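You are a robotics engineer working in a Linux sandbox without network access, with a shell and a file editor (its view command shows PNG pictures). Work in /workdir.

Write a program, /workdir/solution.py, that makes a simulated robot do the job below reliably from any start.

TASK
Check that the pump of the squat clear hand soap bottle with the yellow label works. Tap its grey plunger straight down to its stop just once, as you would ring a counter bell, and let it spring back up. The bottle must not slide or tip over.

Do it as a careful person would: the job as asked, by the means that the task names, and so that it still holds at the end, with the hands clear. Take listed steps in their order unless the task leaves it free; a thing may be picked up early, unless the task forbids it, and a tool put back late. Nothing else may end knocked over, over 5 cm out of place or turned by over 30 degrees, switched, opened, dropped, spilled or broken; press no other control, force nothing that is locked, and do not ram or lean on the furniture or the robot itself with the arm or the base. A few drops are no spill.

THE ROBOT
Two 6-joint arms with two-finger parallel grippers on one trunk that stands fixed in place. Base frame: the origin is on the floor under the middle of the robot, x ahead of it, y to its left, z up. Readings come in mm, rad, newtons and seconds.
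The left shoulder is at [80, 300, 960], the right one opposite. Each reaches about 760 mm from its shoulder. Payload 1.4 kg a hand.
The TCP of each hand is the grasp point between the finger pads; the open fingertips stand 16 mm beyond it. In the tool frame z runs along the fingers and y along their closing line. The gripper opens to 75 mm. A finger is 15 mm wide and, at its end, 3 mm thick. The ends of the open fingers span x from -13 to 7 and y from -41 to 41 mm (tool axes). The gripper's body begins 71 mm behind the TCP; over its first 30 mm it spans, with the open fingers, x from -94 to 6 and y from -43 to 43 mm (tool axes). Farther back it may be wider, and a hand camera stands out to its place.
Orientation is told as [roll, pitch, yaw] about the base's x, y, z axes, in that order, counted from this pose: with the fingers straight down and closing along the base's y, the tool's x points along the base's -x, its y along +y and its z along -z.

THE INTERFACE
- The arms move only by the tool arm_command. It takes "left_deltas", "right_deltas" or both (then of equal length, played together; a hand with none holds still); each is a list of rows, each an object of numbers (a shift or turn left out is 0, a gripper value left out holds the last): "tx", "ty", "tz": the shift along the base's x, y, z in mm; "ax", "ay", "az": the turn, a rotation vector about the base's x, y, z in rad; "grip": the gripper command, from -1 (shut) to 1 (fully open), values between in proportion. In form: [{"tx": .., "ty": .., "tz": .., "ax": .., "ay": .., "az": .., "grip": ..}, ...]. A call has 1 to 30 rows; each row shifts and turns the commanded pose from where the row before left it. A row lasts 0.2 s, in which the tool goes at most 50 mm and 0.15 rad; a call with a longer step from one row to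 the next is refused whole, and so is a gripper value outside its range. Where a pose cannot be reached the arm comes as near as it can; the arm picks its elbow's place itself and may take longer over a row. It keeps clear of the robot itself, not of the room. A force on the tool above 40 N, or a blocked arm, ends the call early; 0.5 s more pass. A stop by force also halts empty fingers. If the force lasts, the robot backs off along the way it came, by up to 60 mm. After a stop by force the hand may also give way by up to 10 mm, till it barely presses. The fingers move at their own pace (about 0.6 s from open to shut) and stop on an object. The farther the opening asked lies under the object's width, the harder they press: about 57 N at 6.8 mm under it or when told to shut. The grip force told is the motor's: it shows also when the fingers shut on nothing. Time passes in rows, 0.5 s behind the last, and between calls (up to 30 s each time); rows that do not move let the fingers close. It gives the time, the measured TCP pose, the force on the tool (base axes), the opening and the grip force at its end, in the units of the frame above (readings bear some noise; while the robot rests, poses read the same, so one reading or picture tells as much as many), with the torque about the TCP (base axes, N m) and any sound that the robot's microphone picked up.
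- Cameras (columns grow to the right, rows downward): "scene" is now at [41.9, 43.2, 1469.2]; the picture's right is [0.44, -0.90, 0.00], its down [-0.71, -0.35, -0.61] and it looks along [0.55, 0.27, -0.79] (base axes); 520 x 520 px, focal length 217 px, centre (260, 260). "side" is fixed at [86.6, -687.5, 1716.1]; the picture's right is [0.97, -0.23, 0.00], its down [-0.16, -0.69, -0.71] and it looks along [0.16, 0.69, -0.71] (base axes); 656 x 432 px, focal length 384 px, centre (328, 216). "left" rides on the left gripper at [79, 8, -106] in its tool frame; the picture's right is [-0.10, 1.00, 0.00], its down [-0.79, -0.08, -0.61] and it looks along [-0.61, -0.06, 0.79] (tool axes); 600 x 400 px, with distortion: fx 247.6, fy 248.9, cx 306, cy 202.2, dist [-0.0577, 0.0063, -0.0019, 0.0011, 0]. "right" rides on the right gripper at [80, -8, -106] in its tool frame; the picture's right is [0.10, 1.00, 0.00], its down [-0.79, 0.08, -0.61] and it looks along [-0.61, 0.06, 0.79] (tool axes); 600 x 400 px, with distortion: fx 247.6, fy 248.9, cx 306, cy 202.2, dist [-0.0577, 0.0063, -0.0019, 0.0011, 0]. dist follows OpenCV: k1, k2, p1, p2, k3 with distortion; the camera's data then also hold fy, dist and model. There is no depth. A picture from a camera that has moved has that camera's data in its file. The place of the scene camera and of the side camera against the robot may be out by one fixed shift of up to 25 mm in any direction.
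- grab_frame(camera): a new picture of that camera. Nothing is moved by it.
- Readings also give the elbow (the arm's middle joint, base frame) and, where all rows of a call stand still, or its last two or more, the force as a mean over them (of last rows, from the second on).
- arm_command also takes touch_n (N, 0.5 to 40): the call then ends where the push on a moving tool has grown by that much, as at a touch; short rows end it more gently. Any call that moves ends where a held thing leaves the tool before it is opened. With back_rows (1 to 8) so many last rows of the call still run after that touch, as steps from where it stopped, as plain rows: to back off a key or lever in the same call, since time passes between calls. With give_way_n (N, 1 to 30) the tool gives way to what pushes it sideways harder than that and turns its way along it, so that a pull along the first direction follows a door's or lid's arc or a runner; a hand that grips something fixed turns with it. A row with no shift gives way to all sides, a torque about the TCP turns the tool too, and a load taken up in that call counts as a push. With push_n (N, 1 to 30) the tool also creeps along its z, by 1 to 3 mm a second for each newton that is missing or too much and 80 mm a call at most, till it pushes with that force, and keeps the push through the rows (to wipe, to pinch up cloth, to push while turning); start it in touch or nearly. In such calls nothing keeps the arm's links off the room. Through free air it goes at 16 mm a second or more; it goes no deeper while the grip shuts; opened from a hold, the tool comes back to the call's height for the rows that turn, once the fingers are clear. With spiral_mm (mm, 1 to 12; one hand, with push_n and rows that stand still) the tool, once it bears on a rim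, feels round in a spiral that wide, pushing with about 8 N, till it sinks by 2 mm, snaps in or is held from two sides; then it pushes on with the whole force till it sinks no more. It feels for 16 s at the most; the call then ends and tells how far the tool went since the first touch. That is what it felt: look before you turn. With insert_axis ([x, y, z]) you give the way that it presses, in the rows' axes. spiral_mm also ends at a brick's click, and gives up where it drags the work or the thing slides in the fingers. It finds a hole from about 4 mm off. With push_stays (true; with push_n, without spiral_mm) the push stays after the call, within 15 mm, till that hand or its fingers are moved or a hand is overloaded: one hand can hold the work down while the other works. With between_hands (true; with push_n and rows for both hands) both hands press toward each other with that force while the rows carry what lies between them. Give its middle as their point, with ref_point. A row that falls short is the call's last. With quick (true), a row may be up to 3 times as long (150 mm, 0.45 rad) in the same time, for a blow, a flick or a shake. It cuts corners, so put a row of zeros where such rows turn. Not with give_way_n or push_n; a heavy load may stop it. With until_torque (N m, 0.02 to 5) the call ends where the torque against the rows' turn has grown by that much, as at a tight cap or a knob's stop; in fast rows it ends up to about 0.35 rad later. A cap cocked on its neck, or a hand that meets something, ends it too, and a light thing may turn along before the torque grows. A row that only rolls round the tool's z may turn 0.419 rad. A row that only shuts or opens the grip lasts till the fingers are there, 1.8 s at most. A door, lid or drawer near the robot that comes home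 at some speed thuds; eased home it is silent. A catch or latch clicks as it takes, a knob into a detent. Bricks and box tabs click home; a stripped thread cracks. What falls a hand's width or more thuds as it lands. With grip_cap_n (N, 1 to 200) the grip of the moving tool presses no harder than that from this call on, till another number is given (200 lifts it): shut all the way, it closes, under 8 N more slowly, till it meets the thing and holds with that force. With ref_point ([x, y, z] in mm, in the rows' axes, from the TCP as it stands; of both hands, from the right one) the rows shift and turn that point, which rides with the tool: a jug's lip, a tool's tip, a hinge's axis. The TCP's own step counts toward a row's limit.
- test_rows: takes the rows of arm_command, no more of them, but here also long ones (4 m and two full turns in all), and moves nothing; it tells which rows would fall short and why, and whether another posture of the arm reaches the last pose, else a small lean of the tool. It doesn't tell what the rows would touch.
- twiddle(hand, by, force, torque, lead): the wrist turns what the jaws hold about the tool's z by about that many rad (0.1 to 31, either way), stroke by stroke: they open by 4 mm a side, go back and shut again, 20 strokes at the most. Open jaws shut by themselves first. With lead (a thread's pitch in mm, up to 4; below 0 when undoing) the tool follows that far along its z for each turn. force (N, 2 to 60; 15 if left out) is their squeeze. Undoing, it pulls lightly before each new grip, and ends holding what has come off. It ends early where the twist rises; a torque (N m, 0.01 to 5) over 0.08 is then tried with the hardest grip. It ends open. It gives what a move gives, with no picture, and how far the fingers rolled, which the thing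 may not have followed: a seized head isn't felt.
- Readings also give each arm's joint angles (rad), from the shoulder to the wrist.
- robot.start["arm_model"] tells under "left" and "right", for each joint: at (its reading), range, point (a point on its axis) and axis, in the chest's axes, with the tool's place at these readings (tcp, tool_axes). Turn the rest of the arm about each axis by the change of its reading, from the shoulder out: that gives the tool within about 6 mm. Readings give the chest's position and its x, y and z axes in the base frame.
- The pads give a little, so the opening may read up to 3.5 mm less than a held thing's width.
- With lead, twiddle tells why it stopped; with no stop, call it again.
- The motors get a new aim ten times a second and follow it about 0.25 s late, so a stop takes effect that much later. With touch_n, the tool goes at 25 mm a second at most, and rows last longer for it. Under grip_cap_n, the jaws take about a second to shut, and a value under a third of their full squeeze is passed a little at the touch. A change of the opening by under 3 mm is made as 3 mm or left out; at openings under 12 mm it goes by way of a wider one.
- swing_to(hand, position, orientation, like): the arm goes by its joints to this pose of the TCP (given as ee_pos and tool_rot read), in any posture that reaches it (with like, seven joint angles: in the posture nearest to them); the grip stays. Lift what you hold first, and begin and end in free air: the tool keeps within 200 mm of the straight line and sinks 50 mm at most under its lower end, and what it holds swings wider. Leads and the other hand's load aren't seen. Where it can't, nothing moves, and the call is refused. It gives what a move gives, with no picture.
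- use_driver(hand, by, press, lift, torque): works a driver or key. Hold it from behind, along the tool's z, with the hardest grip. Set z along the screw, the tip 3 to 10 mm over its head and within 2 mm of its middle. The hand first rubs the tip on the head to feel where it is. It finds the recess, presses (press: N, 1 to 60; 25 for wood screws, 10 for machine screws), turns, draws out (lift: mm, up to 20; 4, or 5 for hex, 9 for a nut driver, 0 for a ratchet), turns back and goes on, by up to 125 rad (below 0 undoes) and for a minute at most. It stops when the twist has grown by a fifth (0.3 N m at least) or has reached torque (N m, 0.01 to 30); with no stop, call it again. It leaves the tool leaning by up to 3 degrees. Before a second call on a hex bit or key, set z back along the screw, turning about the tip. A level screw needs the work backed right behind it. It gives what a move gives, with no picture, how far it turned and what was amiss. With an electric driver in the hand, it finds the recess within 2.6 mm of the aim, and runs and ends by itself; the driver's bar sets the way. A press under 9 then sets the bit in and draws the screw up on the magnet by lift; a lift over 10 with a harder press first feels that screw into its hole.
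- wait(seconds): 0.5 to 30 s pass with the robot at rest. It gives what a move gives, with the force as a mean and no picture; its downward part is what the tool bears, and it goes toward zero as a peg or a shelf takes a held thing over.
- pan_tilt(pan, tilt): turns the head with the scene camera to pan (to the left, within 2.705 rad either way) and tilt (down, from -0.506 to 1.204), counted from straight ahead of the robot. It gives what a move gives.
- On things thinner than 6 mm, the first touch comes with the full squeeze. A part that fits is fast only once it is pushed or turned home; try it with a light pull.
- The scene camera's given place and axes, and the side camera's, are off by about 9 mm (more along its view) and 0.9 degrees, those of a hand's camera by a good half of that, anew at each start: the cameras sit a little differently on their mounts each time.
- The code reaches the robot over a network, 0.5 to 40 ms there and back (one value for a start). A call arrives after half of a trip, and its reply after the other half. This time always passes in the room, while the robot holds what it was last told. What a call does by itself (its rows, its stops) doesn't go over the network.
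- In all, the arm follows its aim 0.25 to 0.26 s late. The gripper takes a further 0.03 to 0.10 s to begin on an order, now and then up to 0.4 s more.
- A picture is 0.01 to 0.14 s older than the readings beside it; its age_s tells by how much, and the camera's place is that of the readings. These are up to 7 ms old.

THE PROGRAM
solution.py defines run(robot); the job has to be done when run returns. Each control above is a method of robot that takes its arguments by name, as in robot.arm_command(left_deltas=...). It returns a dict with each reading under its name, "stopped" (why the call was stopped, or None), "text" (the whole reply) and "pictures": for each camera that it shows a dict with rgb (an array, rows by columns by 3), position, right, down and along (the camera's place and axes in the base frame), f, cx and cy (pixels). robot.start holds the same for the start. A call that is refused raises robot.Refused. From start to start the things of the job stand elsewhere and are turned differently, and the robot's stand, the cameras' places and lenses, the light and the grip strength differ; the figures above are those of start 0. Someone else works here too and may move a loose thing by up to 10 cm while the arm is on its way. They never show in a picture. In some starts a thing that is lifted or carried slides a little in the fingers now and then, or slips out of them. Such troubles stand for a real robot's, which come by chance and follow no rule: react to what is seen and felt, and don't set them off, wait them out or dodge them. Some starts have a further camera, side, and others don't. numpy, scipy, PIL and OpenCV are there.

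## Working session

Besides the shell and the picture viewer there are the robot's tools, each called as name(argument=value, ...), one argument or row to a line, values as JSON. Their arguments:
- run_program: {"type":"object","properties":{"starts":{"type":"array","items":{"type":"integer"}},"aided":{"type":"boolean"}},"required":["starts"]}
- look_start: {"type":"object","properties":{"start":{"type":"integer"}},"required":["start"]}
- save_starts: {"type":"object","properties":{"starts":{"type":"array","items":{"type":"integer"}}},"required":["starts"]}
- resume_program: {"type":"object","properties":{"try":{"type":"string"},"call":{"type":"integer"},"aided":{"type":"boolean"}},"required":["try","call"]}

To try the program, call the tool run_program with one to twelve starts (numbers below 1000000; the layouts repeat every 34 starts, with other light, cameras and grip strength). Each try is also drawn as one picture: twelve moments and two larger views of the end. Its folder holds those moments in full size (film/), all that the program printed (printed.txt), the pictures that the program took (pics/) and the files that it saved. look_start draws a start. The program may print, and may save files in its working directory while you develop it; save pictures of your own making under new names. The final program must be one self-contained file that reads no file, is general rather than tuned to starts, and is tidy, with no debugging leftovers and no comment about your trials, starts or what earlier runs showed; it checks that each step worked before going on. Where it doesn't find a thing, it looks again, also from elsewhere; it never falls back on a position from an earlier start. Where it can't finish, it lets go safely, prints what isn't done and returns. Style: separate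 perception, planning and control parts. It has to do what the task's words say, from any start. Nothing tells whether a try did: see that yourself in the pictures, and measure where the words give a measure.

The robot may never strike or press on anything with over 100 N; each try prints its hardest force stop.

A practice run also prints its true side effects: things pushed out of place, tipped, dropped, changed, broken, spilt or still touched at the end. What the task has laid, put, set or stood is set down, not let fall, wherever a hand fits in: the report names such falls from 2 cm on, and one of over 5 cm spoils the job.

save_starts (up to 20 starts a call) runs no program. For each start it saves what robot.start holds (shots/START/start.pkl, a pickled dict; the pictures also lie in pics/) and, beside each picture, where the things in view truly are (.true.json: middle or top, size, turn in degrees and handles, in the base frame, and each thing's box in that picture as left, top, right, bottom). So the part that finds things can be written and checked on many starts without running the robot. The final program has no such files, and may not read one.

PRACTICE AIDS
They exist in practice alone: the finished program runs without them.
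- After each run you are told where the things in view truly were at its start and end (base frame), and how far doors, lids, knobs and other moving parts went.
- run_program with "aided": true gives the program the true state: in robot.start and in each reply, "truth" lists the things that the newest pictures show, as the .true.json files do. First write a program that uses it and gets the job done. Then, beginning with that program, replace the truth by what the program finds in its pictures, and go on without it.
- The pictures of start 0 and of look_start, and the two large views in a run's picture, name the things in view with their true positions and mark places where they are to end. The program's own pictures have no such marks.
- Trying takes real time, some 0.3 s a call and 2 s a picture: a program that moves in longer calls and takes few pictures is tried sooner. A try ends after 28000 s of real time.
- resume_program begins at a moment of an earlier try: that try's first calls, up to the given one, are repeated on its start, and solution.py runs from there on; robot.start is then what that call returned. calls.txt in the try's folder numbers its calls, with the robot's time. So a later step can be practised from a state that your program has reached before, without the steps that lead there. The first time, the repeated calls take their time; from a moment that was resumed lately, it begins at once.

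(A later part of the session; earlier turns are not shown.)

View /workdir/runs/026_start21/film.png

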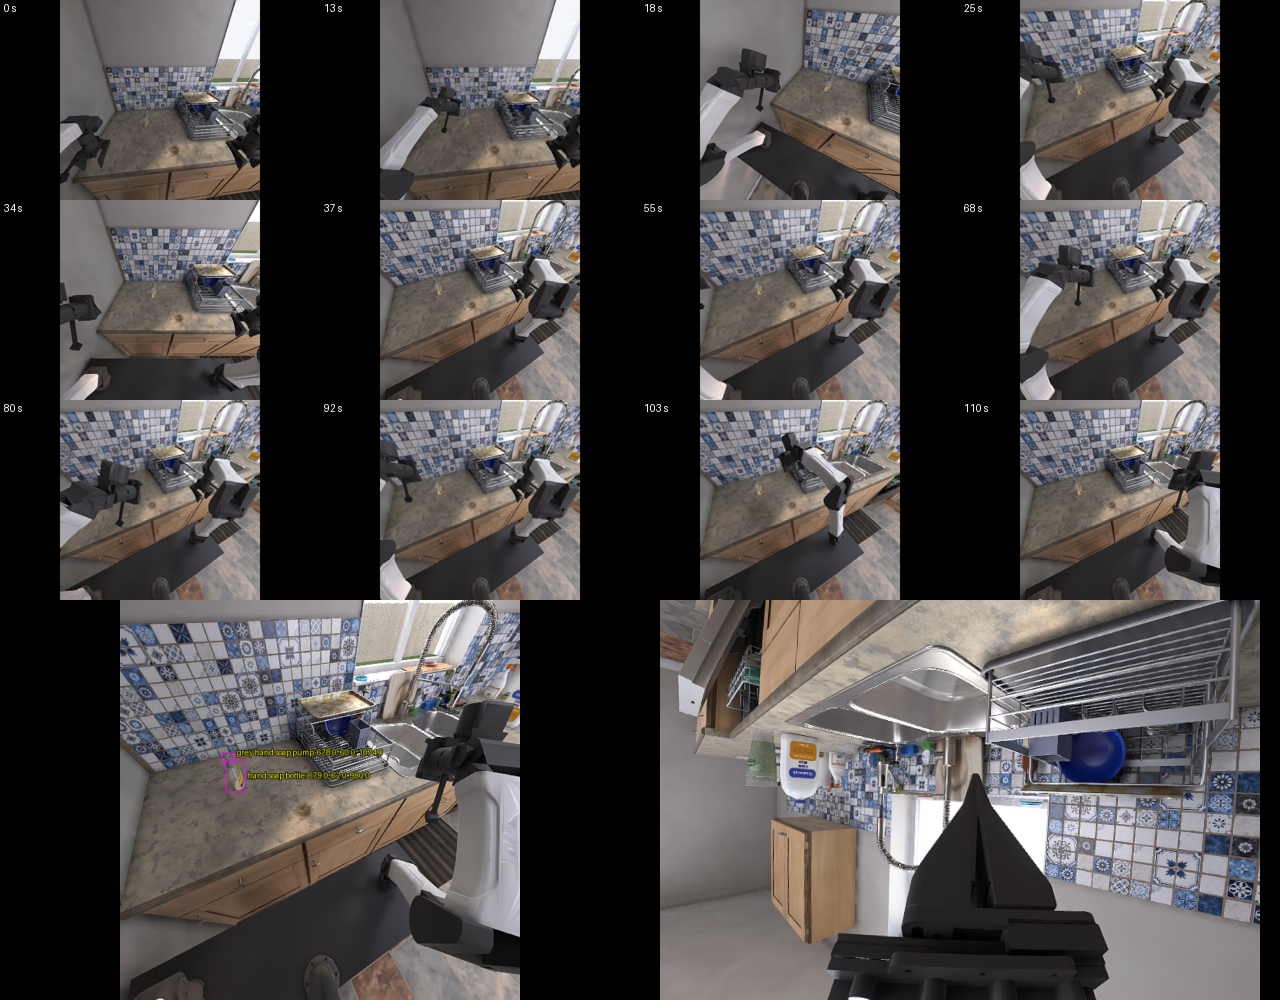

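View /workdir/runs/026_start31/film.png

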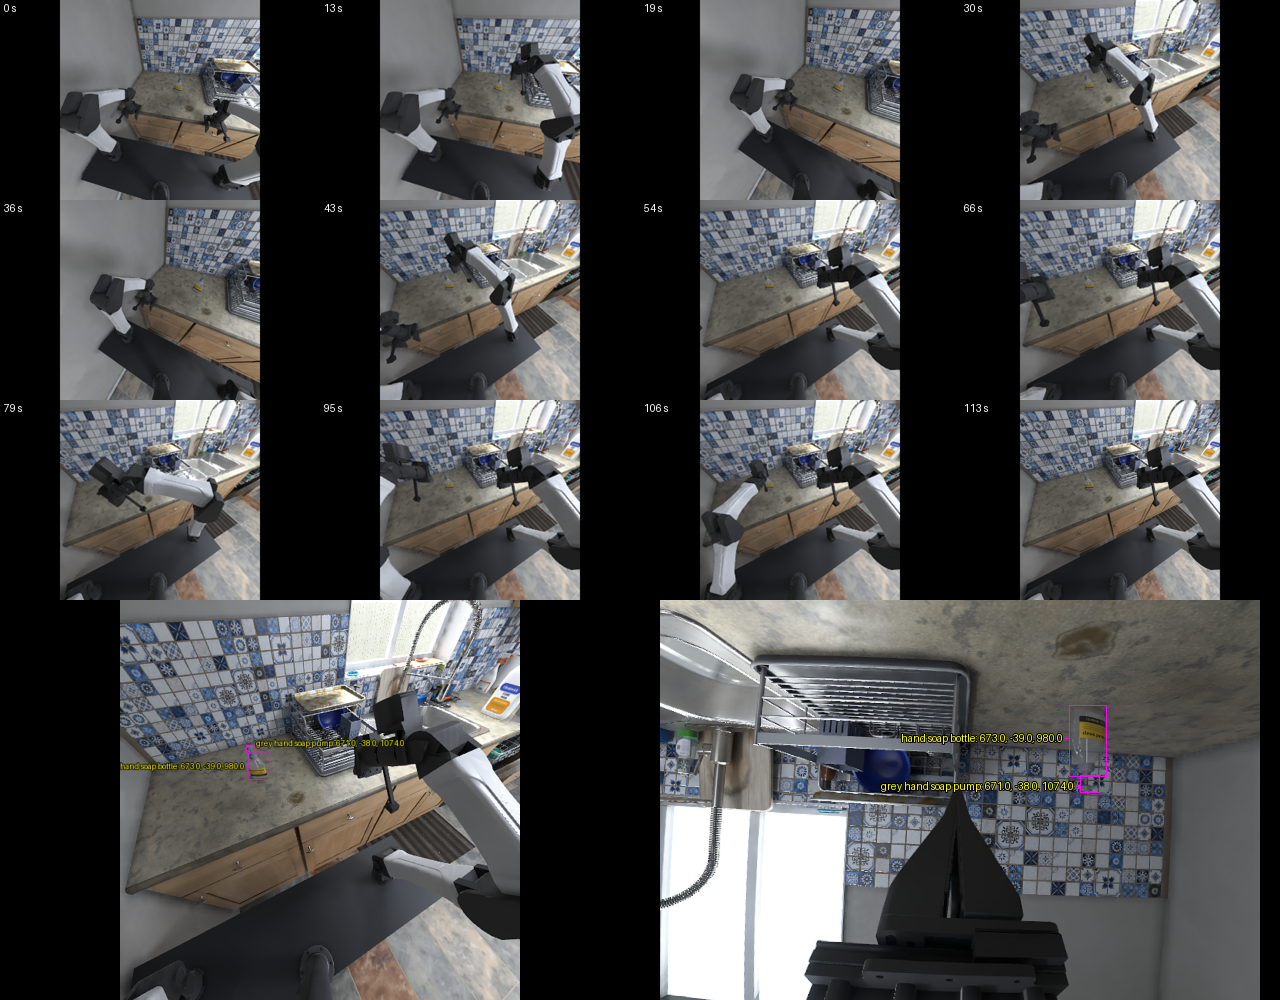

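```bash
cd /workdir && ls && cat build.sh && cat p_head.py p_see.py
```

```text
__pycache__
build.sh
cam.py
chk.py
common.py
crops.py
d1.py
d2.py
d3.py
d4.py
d5.py
ds.pkl
e1.py
e10.py
e2.py
e3.py
e4.py
e5.py
e6.py
e7.py
e8.py
e9.py
f1.py
f2.py
f3.py
feat.pkl
fing.py
fingfit.py
fits.pkl
hook.py
lib.py
mont.py
montage.py
p_ctrl.py
p_head.py
p_plan.py
p_see.py
p_see2.py
p_see_old.txt
pics
plancheck.py
planmap.py
res.pkl
runs
s1.py
s2.py
shots
showlog.py
solution.py
start0
t1.py
t2.py
t3.py
t4.py
v1.py
view
cat p_head.py p_see.py p_see2.py p_plan.py p_ctrl.py > lib.py; cat lib.py "$@" > solution.py; python3 -m py_compile solution.py
"""Tap the plunger of the hand soap bottle once, straight down to its stop."""
from collections import namedtuple

import cv2
import numpy as np
from scipy import ndimage
from scipy.optimize import least_squares
from scipy.spatial.transform import Rotation

UP = np.array([0.0, 0.0, 1.0])
FINGERTIP = np.array([5.4, 0.0, 16.0])

Pose = namedtuple("Pose", "position axes")


class Unfinished(Exception):
    """A step did not work, so the job cannot go on."""


def unit(vector):
    return vector / (np.linalg.norm(vector, axis=-1, keepdims=True) + 1e-12)


def turn(rotation_vector):
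    return Rotation.from_rotvec(rotation_vector).as_matrix()


def difference(a, b):
    """The shift and the rotation vector that lead from pose a to pose b."""
    return b.position - a.position, Rotation.from_matrix(b.axes @ a.axes.T).as_rotvec()


def tool_axes(roll, pitch, yaw):
    return Rotation.from_euler("xyz", [roll, pitch, yaw]).as_matrix() @ np.diag([-1.0, 1.0, -1.0])


def fingertip(pose):
    return pose.position + pose.axes @ FINGERTIP


# -------------------------------------------------------------- perception

# The end of an open finger as its hand camera sees it, in tool axes.
FINGER_OUTLINE = np.array([[-25.2, 37.5, -8.0], [-6.4, 37.5, 16.0], [5.4, 37.5, 16.0],
                           [5.4, 40.3, 16.0], [6.6, 43.5, -8.0]])
# The pump as a turned shape: radius and depth under its top, for head, stem, neck and collar.
PUMP_PROFILE = np.array([[12.0, 0.0], [12.0, 8.8], [3.5, 8.8], [3.5, 31.3], [7.8, 31.3], [8.9, 37.9],
                         [15.1, 41.6], [15.1, 56.1]])
STROKE = 12.0
PLUNGER_HEIGHT = 910.0 + 174.0   # a kitchen counter and the bottle on it
LIKELY_UP, LIKELY_DOWN = (0.0, STROKE / 2, STROKE), (STROKE, STROKE / 2, 0.0)
CAMERA_TILT_DOUBT, SUNK_DOUBT = np.radians(4.0), 1.5
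# What level edges and uneven colour on the pump's smooth grey walls take off a sighting's quality.
ROUGHNESS_COST, COLOUR_COST = 0.5, 4.0
LEAST_PUMP_MERIT = 0.31

# top: the middle of the plunger's top when it is up; sunk: how far the plunger is down.
Sighting = namedtuple("Sighting", "top axes sunk quality")


def grid(*axes):
    return np.stack(np.meshgrid(*axes, indexing="ij"), axis=-1).reshape(-1, len(axes))


def sample(image, pixels):
    return ndimage.map_coordinates(image, [pixels[..., 1], pixels[..., 0]], order=1, mode="nearest")


class View:
    """A picture and the camera that took it."""

    def __init__(self, picture):
        self.rgb = np.asarray(picture["rgb"], np.float32)
        self.position = np.array(picture["position"], float)
        self.axes = Rotation.from_matrix(np.array([picture[k] for k in ("right", "down", "along")]).T).as_matrix()
        self.focal = np.array([picture["f"], picture.get("fy", picture["f"])])
        self.centre = np.array([picture["cx"], picture["cy"]])
        self.distortion = picture.get("dist", np.zeros(5))

    def local(self, points):
        return (points - self.position) @ self.axes

    def pixels(self, local):
        """Where points, given in the camera's axes, show in the picture."""
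        k1, k2, p1, p2, k3 = self.distortion
        x, y = np.moveaxis(np.clip(local[..., :2] / np.maximum(local[..., 2:], 1.0), -2.0, 2.0), -1, 0)
        square = x * x + y * y
        gain = 1 + square * (k1 + square * (k2 + square * k3))
        bent = np.stack([x * gain + 2 * p1 * x * y + p2 * (square + 2 * x * x),
                         y * gain + 2 * p2 * x * y + p1 * (square + 2 * y * y)], axis=-1)
        return bent * self.focal + self.centre

    def project(self, points):
        return self.pixels(self.local(points))

    def holds(self, pixels, margin=2):
        return np.all((pixels >= margin) & (pixels < np.array(self.rgb.shape[1::-1]) - 1 - margin), axis=-1)

    def tones(self, blur):
        """Brightness and two colour differences, on a log scale so that the light's strength drops out."""
        mix = np.array([[1 / 3, 1 / 3, 1 / 3], [1.0, 0.0, -1.0], [-0.5, 1.0, -0.5]], np.float32)
        return np.log(cv2.GaussianBlur(self.rgb, (0, 0), blur) + 10.0) @ mix.T


def find_fingertip(views, pose):
    """The shut fingers' tip in the hand camera's axes, or None.

    The views all show the open fingers, the last one at the given pose.
    """
    view = views[-1]
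    grey = cv2.GaussianBlur(np.mean([v.rgb.mean(axis=2) for v in views], axis=0), (0, 0), 0.6)
    points, tangents = [], []
    for side in (1, -1):
        corners = FINGER_OUTLINE * [1, side, 1]
        for a, b, count in zip(corners, corners[1:], (8, 4, 2, 10)):
            points += [a + (b - a) * (i + 0.5) / count for i in range(count)]
            tangents += [side * unit(b - a)] * count
    points = view.local(pose.position + np.array(points) @ pose.axes.T)
    along = view.pixels(points + np.array(tangents) @ pose.axes.T @ view.axes) - view.pixels(points)
    outward = unit(along[:, ::-1] * [1, -1])
    shift = np.zeros(3)
    for step, count, width in ((1.2, 12, 1.5), (0.25, 6, 1.0)):
        shifts = shift + grid(*[np.arange(-count, count + 1) * step] * 3) * [1, 1, 2]
        pixels = view.pixels(points + shifts[:, None])
        outside, inside = sample(grey, pixels + width * outward), sample(grey, pixels - width * outward)
        contrast = (outside - inside) / (outside + inside + 10.0)
        best = contrast.mean(axis=1).argmax()
        shift = shifts[best]
    if np.mean(contrast[best] > 0.04) < 0.8:
        return None
    return view.local(fingertip(pose)) + shift


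def pump_profile(sunk):
    return PUMP_PROFILE + [0.0, sunk] * (np.arange(len(PUMP_PROFILE)) < 3)[:, None]


def pump_outline(eye, sunk):
    """Points of the pump's outline and their outward normals, seen from eye, in the pump's own axes."""
    profile = pump_profile(sunk)
    towards, distance = np.arctan2(eye[1], eye[0]), np.linalg.norm(eye[:2])
    marks = [(radius, depth, angle, 0, 1, 0) for radius, depth in profile
             for angle in np.linspace(0, 2 * np.pi, int(4 * radius), endpoint=False)]
    for (r0, d0), (r1, d1) in zip(profile, profile[1:]):
        count = int((d1 - d0) / 1.5)
        slope = (r1 - r0) / max(d1 - d0, 1e-6)
        cosine = (r0 - slope * (d0 + eye[2])) / distance
        if count and abs(cosine) < 1:
            marks += [(r0 + (r1 - r0) * part, d0 + (d1 - d0) * part, side * np.arccos(cosine), slope, 0, -1)
                      for part in (np.arange(count) + 0.5) / count for side in (1, -1)]
    radius, depth, angle, out, around, up = np.array(marks).T[..., None]
    radial = np.c_[np.cos(towards + angle), np.sin(towards + angle), 0 * angle]
    points = radius * radial - depth * UP
    rays = unit(points - eye)
    normals = unit(np.cross(out * radial + around * np.cross(UP, radial) + up * UP, rays))
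    points, rays, normals = np.r_[points, points], np.r_[rays, rays], np.r_[normals, -normals]
    passing = (points + 0.3 * normals)[:, None] + np.arange(-30, 30, 0.5)[:, None] * rays[:, None]
    solid = np.interp(-passing[..., 2], profile[:, 1] + 1e-6 * np.arange(len(profile)), profile[:, 0], 0.0, 0.0)
    free = np.all(np.linalg.norm(passing[..., :2], axis=-1) >= solid, axis=1)
    return points[free], normals[free]


def pump_walls(eye, sunk):
    """Points inside the smooth upright walls that face eye, in the pump's own axes."""
    profile = pump_profile(sunk)
    front = unit(eye * [1, 1, 0])
    return np.array([np.sqrt(r * r - y * y) * front + y * np.cross(UP, front) - depth * UP
                     for (r, d0), (_, d1) in zip(profile[::2], profile[1::2])
                     for depth in np.arange(d0 + 3, d1 - 2.5) for y in np.arange(2 - r, r - 2)])


def edge_maps(tones):
    """Per pixel: the edge's strength (0 to 1) times the cosine and the sine of twice its angle, and its level part."""
    gx, gy = (cv2.Sobel(tones, cv2.CV_32F, *order, scale=1 / 8) for order in ((1, 0), (0, 1)))
    xx, yy, xy = (np.sum(a * b, axis=2) for a, b in ((gx, gx), (gy, gy), (gx, gy)))
    return np.dstack([xx - yy, 2 * xy, yy]) / (xx + yy + 0.025 ** 2)[..., None]


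def pump_templates(eye, sunk):
    """For each sideways lean: weights for the edge maps on a 1 mm grid, and the top's place in them.

    They ask for edges along the outline and for no level edges on the smooth walls.
    """
    outline, normals = pump_outline(eye, sunk)
    walls = pump_walls(eye, sunk)

    def flat(points, lean):
        rays = points - eye
        seen = eye + rays * (eye[0] / np.linalg.norm(rays[:, :2], axis=1, keepdims=True))
        return np.c_[seen[:, 1] + lean * seen[:, 2], -seen[:, 2]]

    for lean in CAMERA_TILT_DOUBT * np.arange(-2, 3):
        x, y = unit(flat(outline + 0.1 * normals, lean) - flat(outline, lean)).T
        weights = np.r_[np.c_[x * x - y * y, 2 * x * y, 0 * x] / len(outline),
                        np.tile([0, 0, -ROUGHNESS_COST / len(walls)], (len(walls), 1))]
        spots = np.round(flat(np.r_[outline, walls], lean)).astype(int)
        top = 2 - np.minimum(spots.min(axis=0), 0)
        template = np.zeros((*(spots.max(axis=0) + top + 3)[::-1], 3), np.float32)
        np.add.at(template, tuple((spots + top).T[::-1]), weights)
        yield lean, cv2.GaussianBlur(template, (0, 0), 0.6), top


def spread_map(values, weights):
    """The standard deviation of the values under the weights, for each place of these."""
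    mean, square = (cv2.matchTemplate(values ** power, weights / weights.sum(), cv2.TM_CCORR) for power in (1, 2))
    return np.sqrt(np.maximum(square - mean ** 2, 0.0))


def pump_candidates(view, expected, radius, height_doubt, sunk):
    """Likely places of the pump, best first, from the picture unrolled at a range of distances."""
    offset = expected - view.position
    middle, bearing = max(np.linalg.norm(offset[:2]), 80.0), np.arctan2(offset[1], offset[0])
    found = []
    for distance in np.exp(np.arange(np.log(max(middle - radius, 80.0)), np.log(middle + radius), 0.05)):
        half = int(min(radius, distance)) + 25
        angles = bearing - np.arange(-half, half + 1) / distance
        heights = expected[2] + np.arange(height_doubt + 15, -height_doubt - 90, -1.0)
        wall = np.stack(np.broadcast_arrays(view.position[0] + distance * np.cos(angles),
                                            view.position[1] + distance * np.sin(angles), heights[:, None]), axis=-1)
        pixels = view.project(wall).astype(np.float32)
        tones = view.tones(max(0.8, 0.6 * view.focal[0] / distance))
        tones = cv2.remap(tones, pixels, None, cv2.INTER_LINEAR, borderMode=cv2.BORDER_REPLICATE)
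        edges = edge_maps(tones)
        edges[~view.holds(pixels, 4)] = (0.0, 0.0, 0.1)
        for lean, template, (left, above) in pump_templates(np.array([distance, 0.0, -offset[2]]), sunk):
            scores = (cv2.matchTemplate(edges, template, cv2.TM_CCORR)
                      - COLOUR_COST * spread_map(tones[..., 1], template[..., 2]))
            _, score, _, (column, row) = cv2.minMaxLoc(scores)
            top = wall[row + above, column + left]
            found.append(Sighting(top, turn(lean * unit((top - view.position) * [1, 1, 0])), sunk, score))
    return sorted(found, key=lambda sighting: -sighting.quality)


def nearest_edges(tones, pixels, across, reach):
    """How far each pixel lies from the likeliest edge along its line; NaN where there is none."""
    steps = np.arange(-reach - 1, reach + 1.1, 0.25)
    lines = pixels[:, None] + steps[:, None] * across[:, None]
    values = np.stack([sample(tones[..., i], lines) for i in range(3)], axis=-1)
    slopes = np.linalg.norm(values[:, 4:] - values[:, :-4], axis=-1)
    slope, steps = slopes[:, 1:-1], steps[3:-3]
    peaks = (slope > slopes[:, 2:]) & (slope >= slopes[:, :-2]) & (slope > 0.02)
    merit = peaks * np.sqrt(slope) * np.exp(-(steps / reach) ** 2)
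    return np.where(peaks.any(axis=1), steps[merit.argmax(axis=1)], np.nan)


def fit_pump(view, tones, guess, stroke_doubt):
    """Draws the pump's outline onto the picture's edges.

    The quality is the share of the outline that lies on an edge, less for walls that are rough or patchy.
    """
    state = np.r_[guess.top, Rotation.from_matrix(guess.axes).as_rotvec()[:2], guess.sunk]
    prior = np.r_[0.0, 0.0, guess.sunk]
    doubt = np.r_[CAMERA_TILT_DOUBT, CAMERA_TILT_DOUBT, stroke_doubt]

    def place(points, x):
        return view.project(x[:3] + points @ turn([x[3], x[4], 0.0]).T)

    for reach in (4.0, 3.0, 2.0, 2.0):
        eye, sunk = (view.position - state[:3]) @ turn([*state[3:5], 0.0]), state[5]
        if np.linalg.norm(eye[:2]) < 50 or abs(sunk - STROKE / 2) > STROKE:
            return guess._replace(quality=0.0)
        points, normals = pump_outline(eye, sunk)
        pixels = place(points, state)
        across = unit(place(points + 0.1 * normals, state) - pixels)
        gaps = nearest_edges(tones, pixels, across, reach)
        shown = view.holds(pixels, 3)
        used = shown & np.isfinite(gaps)
        if used.mean() < 0.3:
            return guess._replace(quality=0.0)
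        points, pixels, across, gaps = points[used], pixels[used], across[used], gaps[used]
        on_head = (-points[:, 2:] < pump_profile(sunk)[2, 1] + 0.1)

        def misses(x):
            moved = place(points - on_head * (x[5] - sunk) * UP, x)
            return np.r_[np.sum((moved - pixels) * across, axis=1) - gaps, 0.5 * (x[3:] - prior) / doubt]

        fit = least_squares(misses, state, loss="cauchy", f_scale=0.6, x_scale=[1, 1, 1, 0.02, 0.02, 1], max_nfev=15)
        state = fit.x
    walls = pump_walls(eye, sunk)
    upper, lower = place(walls + 0.5 * UP, state), place(walls - 0.5 * UP, state)
    rough = np.abs(sample(tones[..., 0], upper) - sample(tones[..., 0], lower)) > 0.05
    on_edge = np.sum(np.abs(fit.fun[:-3]) < 0.6) / max(shown.sum(), 0.8 * len(shown))
    quality = on_edge - ROUGHNESS_COST * rough.mean() - COLOUR_COST * sample(tones[..., 1], lower).std()
    return Sighting(state[:3], turn([*state[3:5], 0.0]), state[5], quality)


def pump_merit(sighting, expected, expected_stroke):
    """The sighting's quality, less for being other than expected."""
    off_place = np.interp(np.linalg.norm(sighting.top - expected), (10.0, 70.0), (0.0, 0.16))
    return sighting.quality - off_place - 0.006 * abs(sighting.sunk - expected_stroke)


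def find_pump(view, expected, radius, height_doubt, strokes=(0.0,)):
    """The best sighting of the pump near the expected place in a hand camera's view, or None.

    The strokes tell how far the plunger may be down, the likeliest first.
    """
    tones = view.tones(0.7)
    stroke_doubt = 0.02 if len(strokes) == 1 else 3.0
    fits = [fit_pump(view, tones, guess, stroke_doubt)
            for sunk in strokes for guess in pump_candidates(view, expected, radius, height_doubt, sunk)[:6]]
    merits = [pump_merit(fit, expected, strokes[0]) for fit in fits]
    return fits[np.argmax(merits)] if max(merits) >= LEAST_PUMP_MERIT else None
```

```bash
cd /workdir && cat p_see2.py p_plan.py p_ctrl.py hook.py
```

```text
def spot_bottles(view):
    """Places of the plunger's top that a far view suggests, likeliest first, each with its score.

    From afar, head and collar are two grey dots on the warmer counter, over a body with a yellow label.
    """
    tops = grid(np.arange(300.0, 760.0, 3.0), np.arange(-400.0, 420.0, 3.0), [PLUNGER_HEIGHT])
    tops = tops[view.holds(view.project(tops), 8)]
    rays = unit(tops - view.position)
    sides = unit(np.cross(rays, UP))
    ups = np.cross(sides, rays)
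    tones = view.tones(0.8)

    def warmth(marks):
        """The warmth of colour at marks given as depth on the bottle's axis, then rightward and upward in the view."""
        return np.array([sample(tones[..., 1], view.project(tops - depth * UP + right * sides + up * ups))
                         for depth, right, up in marks])

    pump = warmth([(4, 0, 0), (4, -5, 0), (4, 5, 0), (48, 0, 0), (48, -7, 0), (48, 7, 0), (48, 0, -7)])
    around = warmth([(4, 21 * np.cos(angle), 21 * np.sin(angle)) for angle in np.linspace(0, np.pi, 7)]
                    + [(depth, side * right, 0) for depth, right in ((22, 18), (22, 30), (45, 25), (45, 35))
                       for side in (1, -1)])
    body = warmth([(depth, right, 0) for depth in (90, 110, 130, 150) for right in (-20, -10, 0, 10, 20)])
    cool, plain, warm = np.percentile(around, [20, 50, 90], axis=0)
    contrast = np.minimum(cool - pump.max(axis=0), 0.2)
    label = np.clip(body.max(axis=0) - plain, 0.0, 0.2)
    scores = (contrast + 0.25 * label) / (0.06 + (warm - cool) + np.ptp(pump, axis=0))
    spots = []
    while len(spots) < 3 and len(tops):
        best = scores.argmax()
        spots.append((tops[best], scores[best]))
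        elsewhere = np.linalg.norm(tops - tops[best], axis=1) > 80.0
        tops, scores = tops[elsewhere], scores[elsewhere]
    return spots


def best_spots(views, least_score):
    """The places that the far views suggest well enough, likeliest first and none twice."""
    places = []
    for top, score in sorted((spot for view in views for spot in spot_bottles(view)), key=lambda spot: -spot[1]):
        if score >= least_score and all(np.linalg.norm(top - place) > 80.0 for place in places):
            places.append(top)
    return places

# ---------------------------------------------------------------- planning

JOINT_STIFFNESS = np.array([80.0, 80.0, 80.0, 10.0, 10.0, 10.0])   # N m / rad
TAP_DIPS, LOOK_DIP = np.radians([8.0, 3.0]), np.radians(35.0)
TAP_FORCE, FURTHER_FORCE = 15.0, 4.0
MOST_JOINT_LAG, MOST_LEAD = 0.225, 86.0
MOST_OUTWARD_SWING = 45.0
LOOK_BACK, LOOK_HEIGHT, LOOK_REACH = 85.0, 55.0, 540.0
# Places of the fingertip: how far beyond the plunger's middle and how far above it.
STAND_OFF, HOVER, BOTTOM, CLEAR = (-52.0, 17.0), (1.0, 10.0), (1.0, -STROKE), (0.0, 28.0)
HOVER_TOLERANCE = np.array([2.2, 2.2, 4.0])

Approach = namedtuple("Approach", "hand heading dip")
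Tap = namedtuple("Tap", "blow further least_depth")


class Chain:
    """The kinematics of one arm, in the base frame."""

    def __init__(self, start, hand):
        model = start["arm_model"][hand]
        chest, origin = np.array(start["chest axes"]).T, np.array(start["chest position"])
        self.joints = joints = [i for i, axis in enumerate(model["axis"]) if np.any(axis)]
        self.home = np.array(model["at"])[joints]
        self.low, self.high = np.array(model["range"])[joints].T
        self.points = np.array(model["point"])[joints] @ chest.T + origin
        self.axes = unit(np.array(model["axis"])[joints] @ chest.T)
        tool = Rotation.from_matrix(np.array(model["tool_axes"]).T).as_matrix()
        self.tool = Pose(chest @ model["tcp"] + origin, chest @ tool)
        self.span = np.linalg.norm(np.diff(self.points[1:4], axis=0), axis=1).sum()
        self.outward = np.sign(self.points[0][1])

    def distance(self, point):
        return np.linalg.norm((point - self.points[0])[:2])

    def bearing(self, point):
        return np.arctan2(*(point - self.points[0])[1::-1])

    def swing(self, points):
        """How far points lie outward of the shoulder, where a wall may be."""
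        return self.outward * (points[..., 1] - self.points[0][1])

    def frames(self, angles):
        """The tool's pose, and a point on each joint's axis and that axis."""
        rotation, shift, points, axes = np.eye(3), np.zeros(3), [], []
        for point, axis, change in zip(self.points, self.axes, angles - self.home):
            points.append(rotation @ point + shift)
            axes.append(rotation @ axis)
            step = turn(axis * change)
            shift = shift + rotation @ (point - step @ point)
            rotation = rotation @ step
        pose = Pose(rotation @ self.tool.position + shift, rotation @ self.tool.axes)
        return pose, np.array(points), np.array(axes)

    def pose(self, angles):
        return self.frames(angles)[0]

    def solve(self, goal, angles):
        """Joint angles near the given ones that reach the goal, or None."""
        lever = 300.0
        for _ in range(80):
            pose, points, axes = self.frames(angles)
            shift, rotation = difference(pose, goal)
            error = np.r_[shift, lever * rotation]
            if np.linalg.norm(error) < 0.05:
                return angles
            jacobian = np.c_[np.cross(axes, pose.position - points), lever * axes].T
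            step = np.linalg.solve(jacobian.T @ jacobian + 25.0 * np.eye(6), jacobian.T @ error)
            angles = np.clip(angles + step * min(1.0, 0.3 / np.abs(step).max()), self.low, self.high)
        return None

    def stretch(self, angles):
        points = self.frames(angles)[1]
        return np.linalg.norm(points[3] - points[1]) / self.span

    def is_easy(self, angles):
        """Whether the posture keeps off the joints' ends and full stretch, with the elbow tucked in."""
        return (angles is not None and np.minimum(angles - self.low, self.high - angles).min() > 0.22
                and self.stretch(angles) < 0.98 and self.swing(self.frames(angles)[1][2]) < MOST_OUTWARD_SWING)

    def lag_per_newton(self, angles):
        """How far each joint's aim has to lead for the fingertip to push straight down."""
        pose, points, axes = self.frames(angles)
        return -np.cross(axes, fingertip(pose) - points) @ UP / 1000.0 / JOINT_STIFFNESS


def hand_pose(tip, heading, dip):
    """The pose with the fingertip at the given place and the fingers dipping below the level."""
    axes = tool_axes(0.0, dip - np.pi / 2, heading)
    return Pose(tip - axes @ FINGERTIP, axes)


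def hand_pose_like(pose, tip):
    return Pose(tip - pose.axes @ FINGERTIP, pose.axes)


def at_height(pose, height):
    """The pose shifted straight up or down, so that the fingertip is at that height."""
    return Pose(pose.position + (height - fingertip(pose)[2]) * UP, pose.axes)


def raised_pose(chain):
    """Over the hand's starting place, with all of the hand higher than the bottle."""
    tip = np.r_[chain.tool.position[:2], PLUNGER_HEIGHT + LOOK_HEIGHT]
    return hand_pose(tip, chain.bearing(tip), LOOK_DIP)


def search_places():
    """Places on the counter in front of the robot whose surroundings together cover the arms' reach."""
    return grid([520.0, 400.0, 640.0], [130.0, -130.0], [PLUNGER_HEIGHT])


def look_pose(chain, approach, top):
    """Short of the bottle and higher than it, with the pump in the hand camera's view.

    Near the shoulder, the hand is turned towards the approach, which keeps the elbow in.
    """
    bearing, distance = chain.bearing(top), chain.distance(top)
    heading = bearing + (approach.heading - bearing) * np.interp(distance, [420.0, 580.0], [0.5, 0.0])
    back = max(LOOK_BACK, distance - LOOK_REACH)
    return hand_pose(top + [-back * np.cos(heading), -back * np.sin(heading), LOOK_HEIGHT], heading, LOOK_DIP)


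def approach_pose(approach, top, place):
    beyond, above = place
    tip = top + [beyond * np.cos(approach.heading), beyond * np.sin(approach.heading), above]
    return hand_pose(tip, approach.heading, approach.dip)


def can_follow(chain, approach, top, other_hand):
    """Whether the arm gets to its look and on through the stroke in easy postures, clear of the other hand."""
    look = look_pose(chain, approach, top)
    angles, looking = (chain.solve(pose, chain.home) for pose in (raised_pose(chain), look))
    if angles is None or looking is None:
        return False
    transit = joint_path(chain, angles, looking)
    stand_off, *stroke = (approach_pose(approach, top, place) for place in (STAND_OFF, CLEAR, BOTTOM))
    for step, pose in enumerate(transit + straight_path(look, stand_off) + stroke, 1):
        angles = chain.solve(pose, angles)
        if not chain.is_easy(angles):
            return False
        wrist = chain.frames(angles)[1][3:]
        if np.linalg.norm((wrist - other_hand)[:, :2], axis=1).min() < 190.0:
            return False
        if step >= len(transit) and chain.swing(wrist).max() > MOST_OUTWARD_SWING:
            return False
    return True


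def choose_approach(chains, hands, top, present_hand=None):
    """The hand and its heading and dip for the tap, or None if the plunger is out of reach.

    The hand stays nearly level, with the wrist bent sideways: that shortens the lever on the wrist's soft
    pitch joint. The nearer arm, with its forearm on the side of the robot's middle, comes first.
    """
    options = []
    for hand, chain in chains.items():
        for dip in TAP_DIPS:
            angles = chain.home
            for bend in np.radians(np.arange(-60, 61, 4)):
                approach = Approach(hand, chain.bearing(top) + chain.outward * bend, dip)
                bottom = chain.solve(approach_pose(approach, top, BOTTOM), angles)
                if chain.is_easy(bottom):
                    angles = bottom
                    softness = max(np.abs(chain.lag_per_newton(bottom)).max() * TAP_FORCE / MOST_JOINT_LAG, 0.8)
                    cost = (softness + 0.3 * (bend < 0) + 0.1 * (dip < TAP_DIPS[0])
                            + chain.distance(top) / 1000.0 - 0.3 * (hand == present_hand))
                    options.append((cost, approach))
    for _, approach in sorted(options):
        other_hand = next(place for hand, place in hands.items() if hand != approach.hand)
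        if can_follow(chains[approach.hand], approach, top, other_hand):
            return approach
    return None


def fit_to_reach(chain, approach, top, angles):
    """The approach with the wrist unbent as far as it takes to reach the plunger."""
    for heading in np.linspace(approach.heading, chain.bearing(top), 16):
        eased = approach._replace(heading=heading)
        highest = chain.solve(approach_pose(eased, top, CLEAR), angles)
        if highest is not None and chain.stretch(highest) < 0.988:
            return eased
    raise Unfinished("the plunger is out of the arm's reach")


def step_count(shift, rotation):
    return max(1, int(np.ceil(max(np.linalg.norm(shift) / 35.0, np.linalg.norm(rotation) / 0.11))))


def straight_path(start, goal, pace=1.0):
    shift, rotation = difference(start, goal)
    count = step_count(shift / pace, rotation / pace)
    return [Pose(start.position + shift * part, turn(rotation * part) @ start.axes)
            for part in np.arange(1, count + 1) / count]


def joint_path(chain, start, goal):
    """Poses on the way between two postures, each joint turning evenly."""
    corners = [chain.pose(angles) for angles in np.linspace(start, goal, 9)]
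    longest = np.max([np.linalg.norm(difference(a, b), axis=1) for a, b in zip(corners, corners[1:])], axis=0)
    return [chain.pose(angles) for angles in np.linspace(start, goal, step_count(*(8 * longest)) + 1)[1:]]


def plan_tap(chain, hover, angles, top):
    """The aims for the tap, from a hover over the plunger's top.

    The soft joints push only as their aims lead them, so the aims run ahead by the lag that the force needs.
    A long lead that lasts would count as a blocked arm, so each push eases off after its peak. A plunger that
    is then still down by the eased force's share of its stroke was at its stop under the whole force.
    """
    start = chain.solve(hover, angles)
    bottom = chain.solve(at_height(hover, top[2] - STROKE), angles)
    if start is None or bottom is None:
        raise Unfinished("the stroke is out of the arm's reach")
    lag = chain.lag_per_newton(bottom)
    lead = np.linalg.norm(difference(chain.pose(bottom), chain.pose(bottom + lag))[0])
    eased_force = min(0.8 * TAP_FORCE, MOST_JOINT_LAG / np.abs(lag).max(), MOST_LEAD / lead)
    push = [bottom + force * lag for force in (TAP_FORCE, TAP_FORCE, eased_force)]
    return Tap(blow=[chain.pose(aim) for aim in [0.6 * start + 0.4 * push[0]] + push],
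               further=[chain.pose(aim + FURTHER_FORCE * lag) for aim in push],
               least_depth=STROKE * eased_force / TAP_FORCE)


# ----------------------------------------------------------------- control

SURE_SPOT, LEAST_SPOT = 1.2, 0.6
HEAD_TURNS = ((0.0, 0.8), (0.45, 0.9), (-0.45, 0.9))


class Arm:
    """Moves one arm and keeps track of its commanded pose, which the rows count from."""

    def __init__(self, robot, hand):
        self.robot, self.hand = robot, hand
        self.chain = Chain(robot.start, hand)
        self.reading = robot.start
        self.aim = self.pose
        self.open_views = [View(robot.start["pictures"][hand])] if hand in robot.start["pictures"] else []
        self.tip_in_camera = None

    @property
    def pose(self):
        return Pose(np.array(self.reading[self.hand + "_ee_pos"], float),
                    tool_axes(*self.reading[self.hand + "_tool_rot"]))

    @property
    def angles(self):
        return np.array(self.reading[self.hand + "_joint angles"])[self.chain.joints]

    def rows(self, path):
        return [dict(zip(("tx", "ty", "tz", "ax", "ay", "az"), np.r_[difference(a, b)].tolist()))
                for a, b in zip([self.aim] + path, path)]

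    def check_reach(self, path):
        if "every row is in reach" not in self.robot.test_rows(**{self.hand + "_deltas": self.rows(path)})["text"]:
            raise Unfinished(f"the {self.hand} arm cannot reach its way")

    def send(self, rows, end, **options):
        """Runs the rows and tells whether they all ran as given."""
        self.reading = self.robot.arm_command(**{self.hand + "_deltas": rows}, **options)
        worked = not self.reading["stopped"] and "out of reach" not in self.reading["text"]
        self.aim = end if worked else self.pose
        return worked

    def strike(self, path):
        return self.send(self.rows(path), path[-1], quick=True)

    def follow(self, path):
        for first in range(0, len(path), 30):
            part = path[first:first + 30]
            self.check_reach(part)
            if not self.send(self.rows(part), part[-1]):
                raise Unfinished(f"the {self.hand} arm was stopped on its way")

    def move_straight(self, goal):
        self.follow(straight_path(self.aim, goal))

    def move_by_joints(self, goal):
        start = self.chain.solve(self.aim, self.angles)
        end = None if start is None else self.chain.solve(goal, start)
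        if end is None:
            raise Unfinished(f"the {self.hand} arm has no posture for its goal")
        self.follow(joint_path(self.chain, start, end))

    def place_tip(self, goal):
        """Nudges the aim until the fingertip, held back by the joints' friction, reads as at the goal."""
        for _ in range(6):
            miss = fingertip(goal) - fingertip(self.pose)
            if np.all(np.abs(miss) < HOVER_TOLERANCE / 2):
                return
            self.move_straight(hand_pose_like(goal, fingertip(self.aim) + miss))

    def view(self):
        """A new picture of the hand camera, placed so that it agrees with the fingertip's reading."""
        view = View(self.robot.grab_frame(camera=self.hand)["pictures"][self.hand])
        if self.tip_in_camera is not None:
            view.position = fingertip(self.pose) - view.axes @ self.tip_in_camera
        return view

    def ready_fingers(self):
        """Finds the open fingers in the hand camera and then shuts them. Tells whether they are ready."""
        if self.tip_in_camera is None:
            self.open_views.append(self.view())
            self.tip_in_camera = find_fingertip(self.open_views, self.pose)
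            if self.tip_in_camera is not None:
                self.send([{"grip": -1.0}], self.aim)
                if self.reading[self.hand + "_opening"] > 3.0:
                    raise Unfinished("the fingers did not shut")
        return self.tip_in_camera is not None


class PumpCheck:
    """Finds the pump, lines a fingertip up over its plunger and taps it."""

    def __init__(self, robot):
        self.robot = robot
        self.arms = {hand: Arm(robot, hand) for hand in ("left", "right")}
        self.arm = None
        self.approach = None
        self.top = None
        self.is_near = False

    def perform(self):
        for guess in self.guesses():
            self.top = guess
            for _ in range(4):
                if not self.look():
                    break
                if self.line_up() and self.tap():
                    return self.check_bottle()
                self.back_off()
        raise Unfinished("the pump was not found within reach, so it was not tapped")

    def guesses(self):
        """Places where the plunger may be. When they run out, the head looks again and then the hands search."""
        far_cameras = [name for name in ("scene", "side") if name in self.robot.start["pictures"]]
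        yield from best_spots([View(self.robot.start["pictures"][name]) for name in far_cameras], SURE_SPOT)[:1]
        for least_score in (SURE_SPOT, LEAST_SPOT):
            self.withdraw()
            views = []
            for pan, tilt in HEAD_TURNS:
                self.robot.pan_tilt(pan=pan, tilt=tilt)
                views.append(View(self.robot.grab_frame(camera="scene")["pictures"]["scene"]))
            views += [View(self.robot.grab_frame(camera=name)["pictures"][name]) for name in far_cameras[1:]]
            yield from best_spots(views, least_score)[:2]
        yield from search_places()

    def plan(self):
        """Chooses the approach to the plunger's present place, and brings out the hand for it."""
        self.approach = choose_approach({hand: arm.chain for hand, arm in self.arms.items()},
                                        {hand: arm.chain.tool.position for hand, arm in self.arms.items()},
                                        self.top, self.arm and self.arm.hand)
        if self.approach is not None and self.arms[self.approach.hand] is not self.arm:
            self.withdraw()
            self.arm = self.arms[self.approach.hand]
            self.arm.move_straight(raised_pose(self.arm.chain))
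        return self.approach is not None

    def look(self):
        """Finds the pump with a hand camera, and follows it until it is seen from the start of its approach."""
        is_seen = False
        for _ in range(5):
            if not self.plan():
                return False
            goal = look_pose(self.arm.chain, self.approach, self.top)
            shift, rotation = difference(self.arm.aim, goal)
            if is_seen and np.linalg.norm(shift) < 45.0 and np.linalg.norm(rotation) < 0.2:
                return True
            self.arm.move_by_joints(goal)
            pump = self.arm.ready_fingers() and find_pump(self.arm.view(), self.top, 160.0, 45.0)
            if not pump:
                return False
            self.top, is_seen = pump.top, True
        return False

    def line_up(self):
        """Brings the fingertip over the plunger by what the hand camera shows. False if the pump is lost."""
        arm, first_seen, self.is_near = self.arm, self.top, True
        arm.move_straight(approach_pose(self.approach, self.top, STAND_OFF))
        for _ in range(8):
            pump = find_pump(arm.view(), self.top, 30.0, 25.0)
            if pump is None or np.linalg.norm(pump.top - first_seen) > 40.0:
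                return False
            self.top = pump.top
            self.approach = fit_to_reach(arm.chain, self.approach, self.top, arm.angles)
            goal = approach_pose(self.approach, self.top, HOVER)
            if np.all(np.abs(fingertip(goal) - fingertip(arm.pose)) < HOVER_TOLERANCE):
                return True
            arm.place_tip(goal)
        return False

    def tap(self):
        """One stroke down and straight up again. False if the plunger was not there."""
        arm, hover = self.arm, self.arm.pose
        tap = plan_tap(arm.chain, hover, arm.angles, self.top)
        arm.check_reach(tap.blow)
        is_whole = arm.strike(tap.blow)
        if is_whole and self.top[2] - fingertip(arm.pose)[2] < tap.least_depth:
            is_whole = arm.strike(tap.further)
        depth, view = self.top[2] - fingertip(arm.pose)[2], arm.view()
        arm.strike(straight_path(arm.aim, at_height(hover, self.top[2] + CLEAR[1]), pace=3.0))
        if not is_whole:
            raise Unfinished("the stroke was stopped before its end was seen, and there may be just one")
        pump = find_pump(view, self.top, 20.0, 15.0, LIKELY_DOWN)
        if pump is None and depth > STROKE + 25.0:
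            return False
        if pump is not None:
            depth = pump.sunk + SUNK_DOUBT
        if depth < tap.least_depth:
            raise Unfinished("the plunger was not seen to reach its stop, and it may be tapped just once")
        print("The plunger went down to its stop.")
        return True

    def check_bottle(self):
        """Checks that the plunger is up again and the bottle in its place, from farther back if need be."""
        self.arm.move_straight(approach_pose(self.approach, self.top, STAND_OFF))
        pump = find_pump(self.arm.view(), self.top, 40.0, 25.0, LIKELY_UP)
        self.back_off()
        if pump is None or pump.sunk > 2 * SUNK_DOUBT:
            pump = find_pump(self.arm.view(), self.top, 60.0, 30.0, LIKELY_UP)
        if pump is None:
            raise Unfinished("after the tap, the bottle is not seen standing in its place")
        if pump.sunk > 2 * SUNK_DOUBT:
            raise Unfinished("the plunger did not spring back up")
        if np.linalg.norm((pump.top - self.top)[:2]) > 20.0:
            raise Unfinished("the bottle seems to have slid")
        print("It sprang back up, and the bottle stands where it stood.")

    def back_off(self):
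        """Lifts the fingertip off the pump and goes back to where the hand looked from."""
        if self.is_near:
            arm = self.arm
            clear = at_height(arm.aim, self.top[2] + CLEAR[1])
            if clear.position[2] > arm.aim.position[2] + 3.0:
                arm.send(arm.rows(straight_path(arm.aim, clear)), clear)
            arm.move_straight(look_pose(arm.chain, self.approach, self.top))
            self.is_near = False

    def withdraw(self):
        if self.arm is not None:
            self.back_off()
            self.arm.move_by_joints(raised_pose(self.arm.chain))
            self.arm = None


def run(robot):
    check = PumpCheck(robot)
    for step in (check.perform, check.withdraw):
        try:
            step()
        except (Unfinished, robot.Refused) as problem:
            print("Not done:", problem)


import pickle
np.set_printoptions(suppress=True,precision=1,linewidth=200)
_run,_find,_strike,_init,_send=run,find_pump,Arm.strike,PumpCheck.__init__,Arm.send
LOG=[];JOB=[];OUT=[]
def init(self,robot): _init(self,robot); JOB.append(self)
PumpCheck.__init__=init
def find_pump(view,expected,radius,hd,strokes=(0.0,)):
    global LEAST_PUMP_MERIT
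    q=LEAST_PUMP_MERIT; LEAST_PUMP_MERIT=-9; f=_find(view,expected,radius,hd,strokes); LEAST_PUMP_MERIT=q
    a=JOB[0].arm; t=view.position+view.axes@a.tip_in_camera; z=a.pose.axes[:,2]; fw=unit(z*[1,1,0]); B=np.array([fw,np.cross(UP,fw),UP])
    d=dict(vars(view)); d['rgb']=view.rgb.astype(np.uint8)
    LOG.append(dict(view=d,expected=expected,radius=radius,hd=hd,strokes=strokes,fit=tuple(f),tip=t,B=B,hand=a.hand))
    OUT.append('r%d q%.2f%s%s'%(radius,f.quality,' s%.1f'%f.sunk if len(strokes)>1 else '',np.round(B@(t-f.top)).astype(int) if radius<50 else np.round(f.top).astype(int)))
    return f if pump_merit(f,expected,strokes[0])>=q else None
def strike(self,path):
    p=fingertip(self.pose); t=self.reading['clock']; ok=_strike(self,path); r=self.reading
    if fingertip(self.pose)[2]<JOB[0].top[2]: OUT.append('HIT %s hd%.0f n%d d%.1f xy%s Fz%.0f'%(self.hand[0],np.degrees(JOB[0].approach.heading),len(path),JOB[0].top[2]-fingertip(self.pose)[2],(fingertip(self.pose)-p)[:2],r[self.hand+'_ft_force'][2]))
    else: OUT.append('up %.2fs'%(r['clock']-t))
    return ok
Arm.strike=strike
def send(self,rows,end,**o):
    ok=_send(self,rows,end,**o); x=[l for l in self.reading['text'].split('\n') if 'leant' in l or 'stopped' in l or 'reach' in l or 'sound' in l or 'heard' in l]
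    if x: OUT.append(str(x))
    return ok
Arm.send=send
def run(robot):
    try: _run(robot)
    finally: print(' | '.join(OUT)); pickle.dump(LOG,open('log.pkl','wb'))
```

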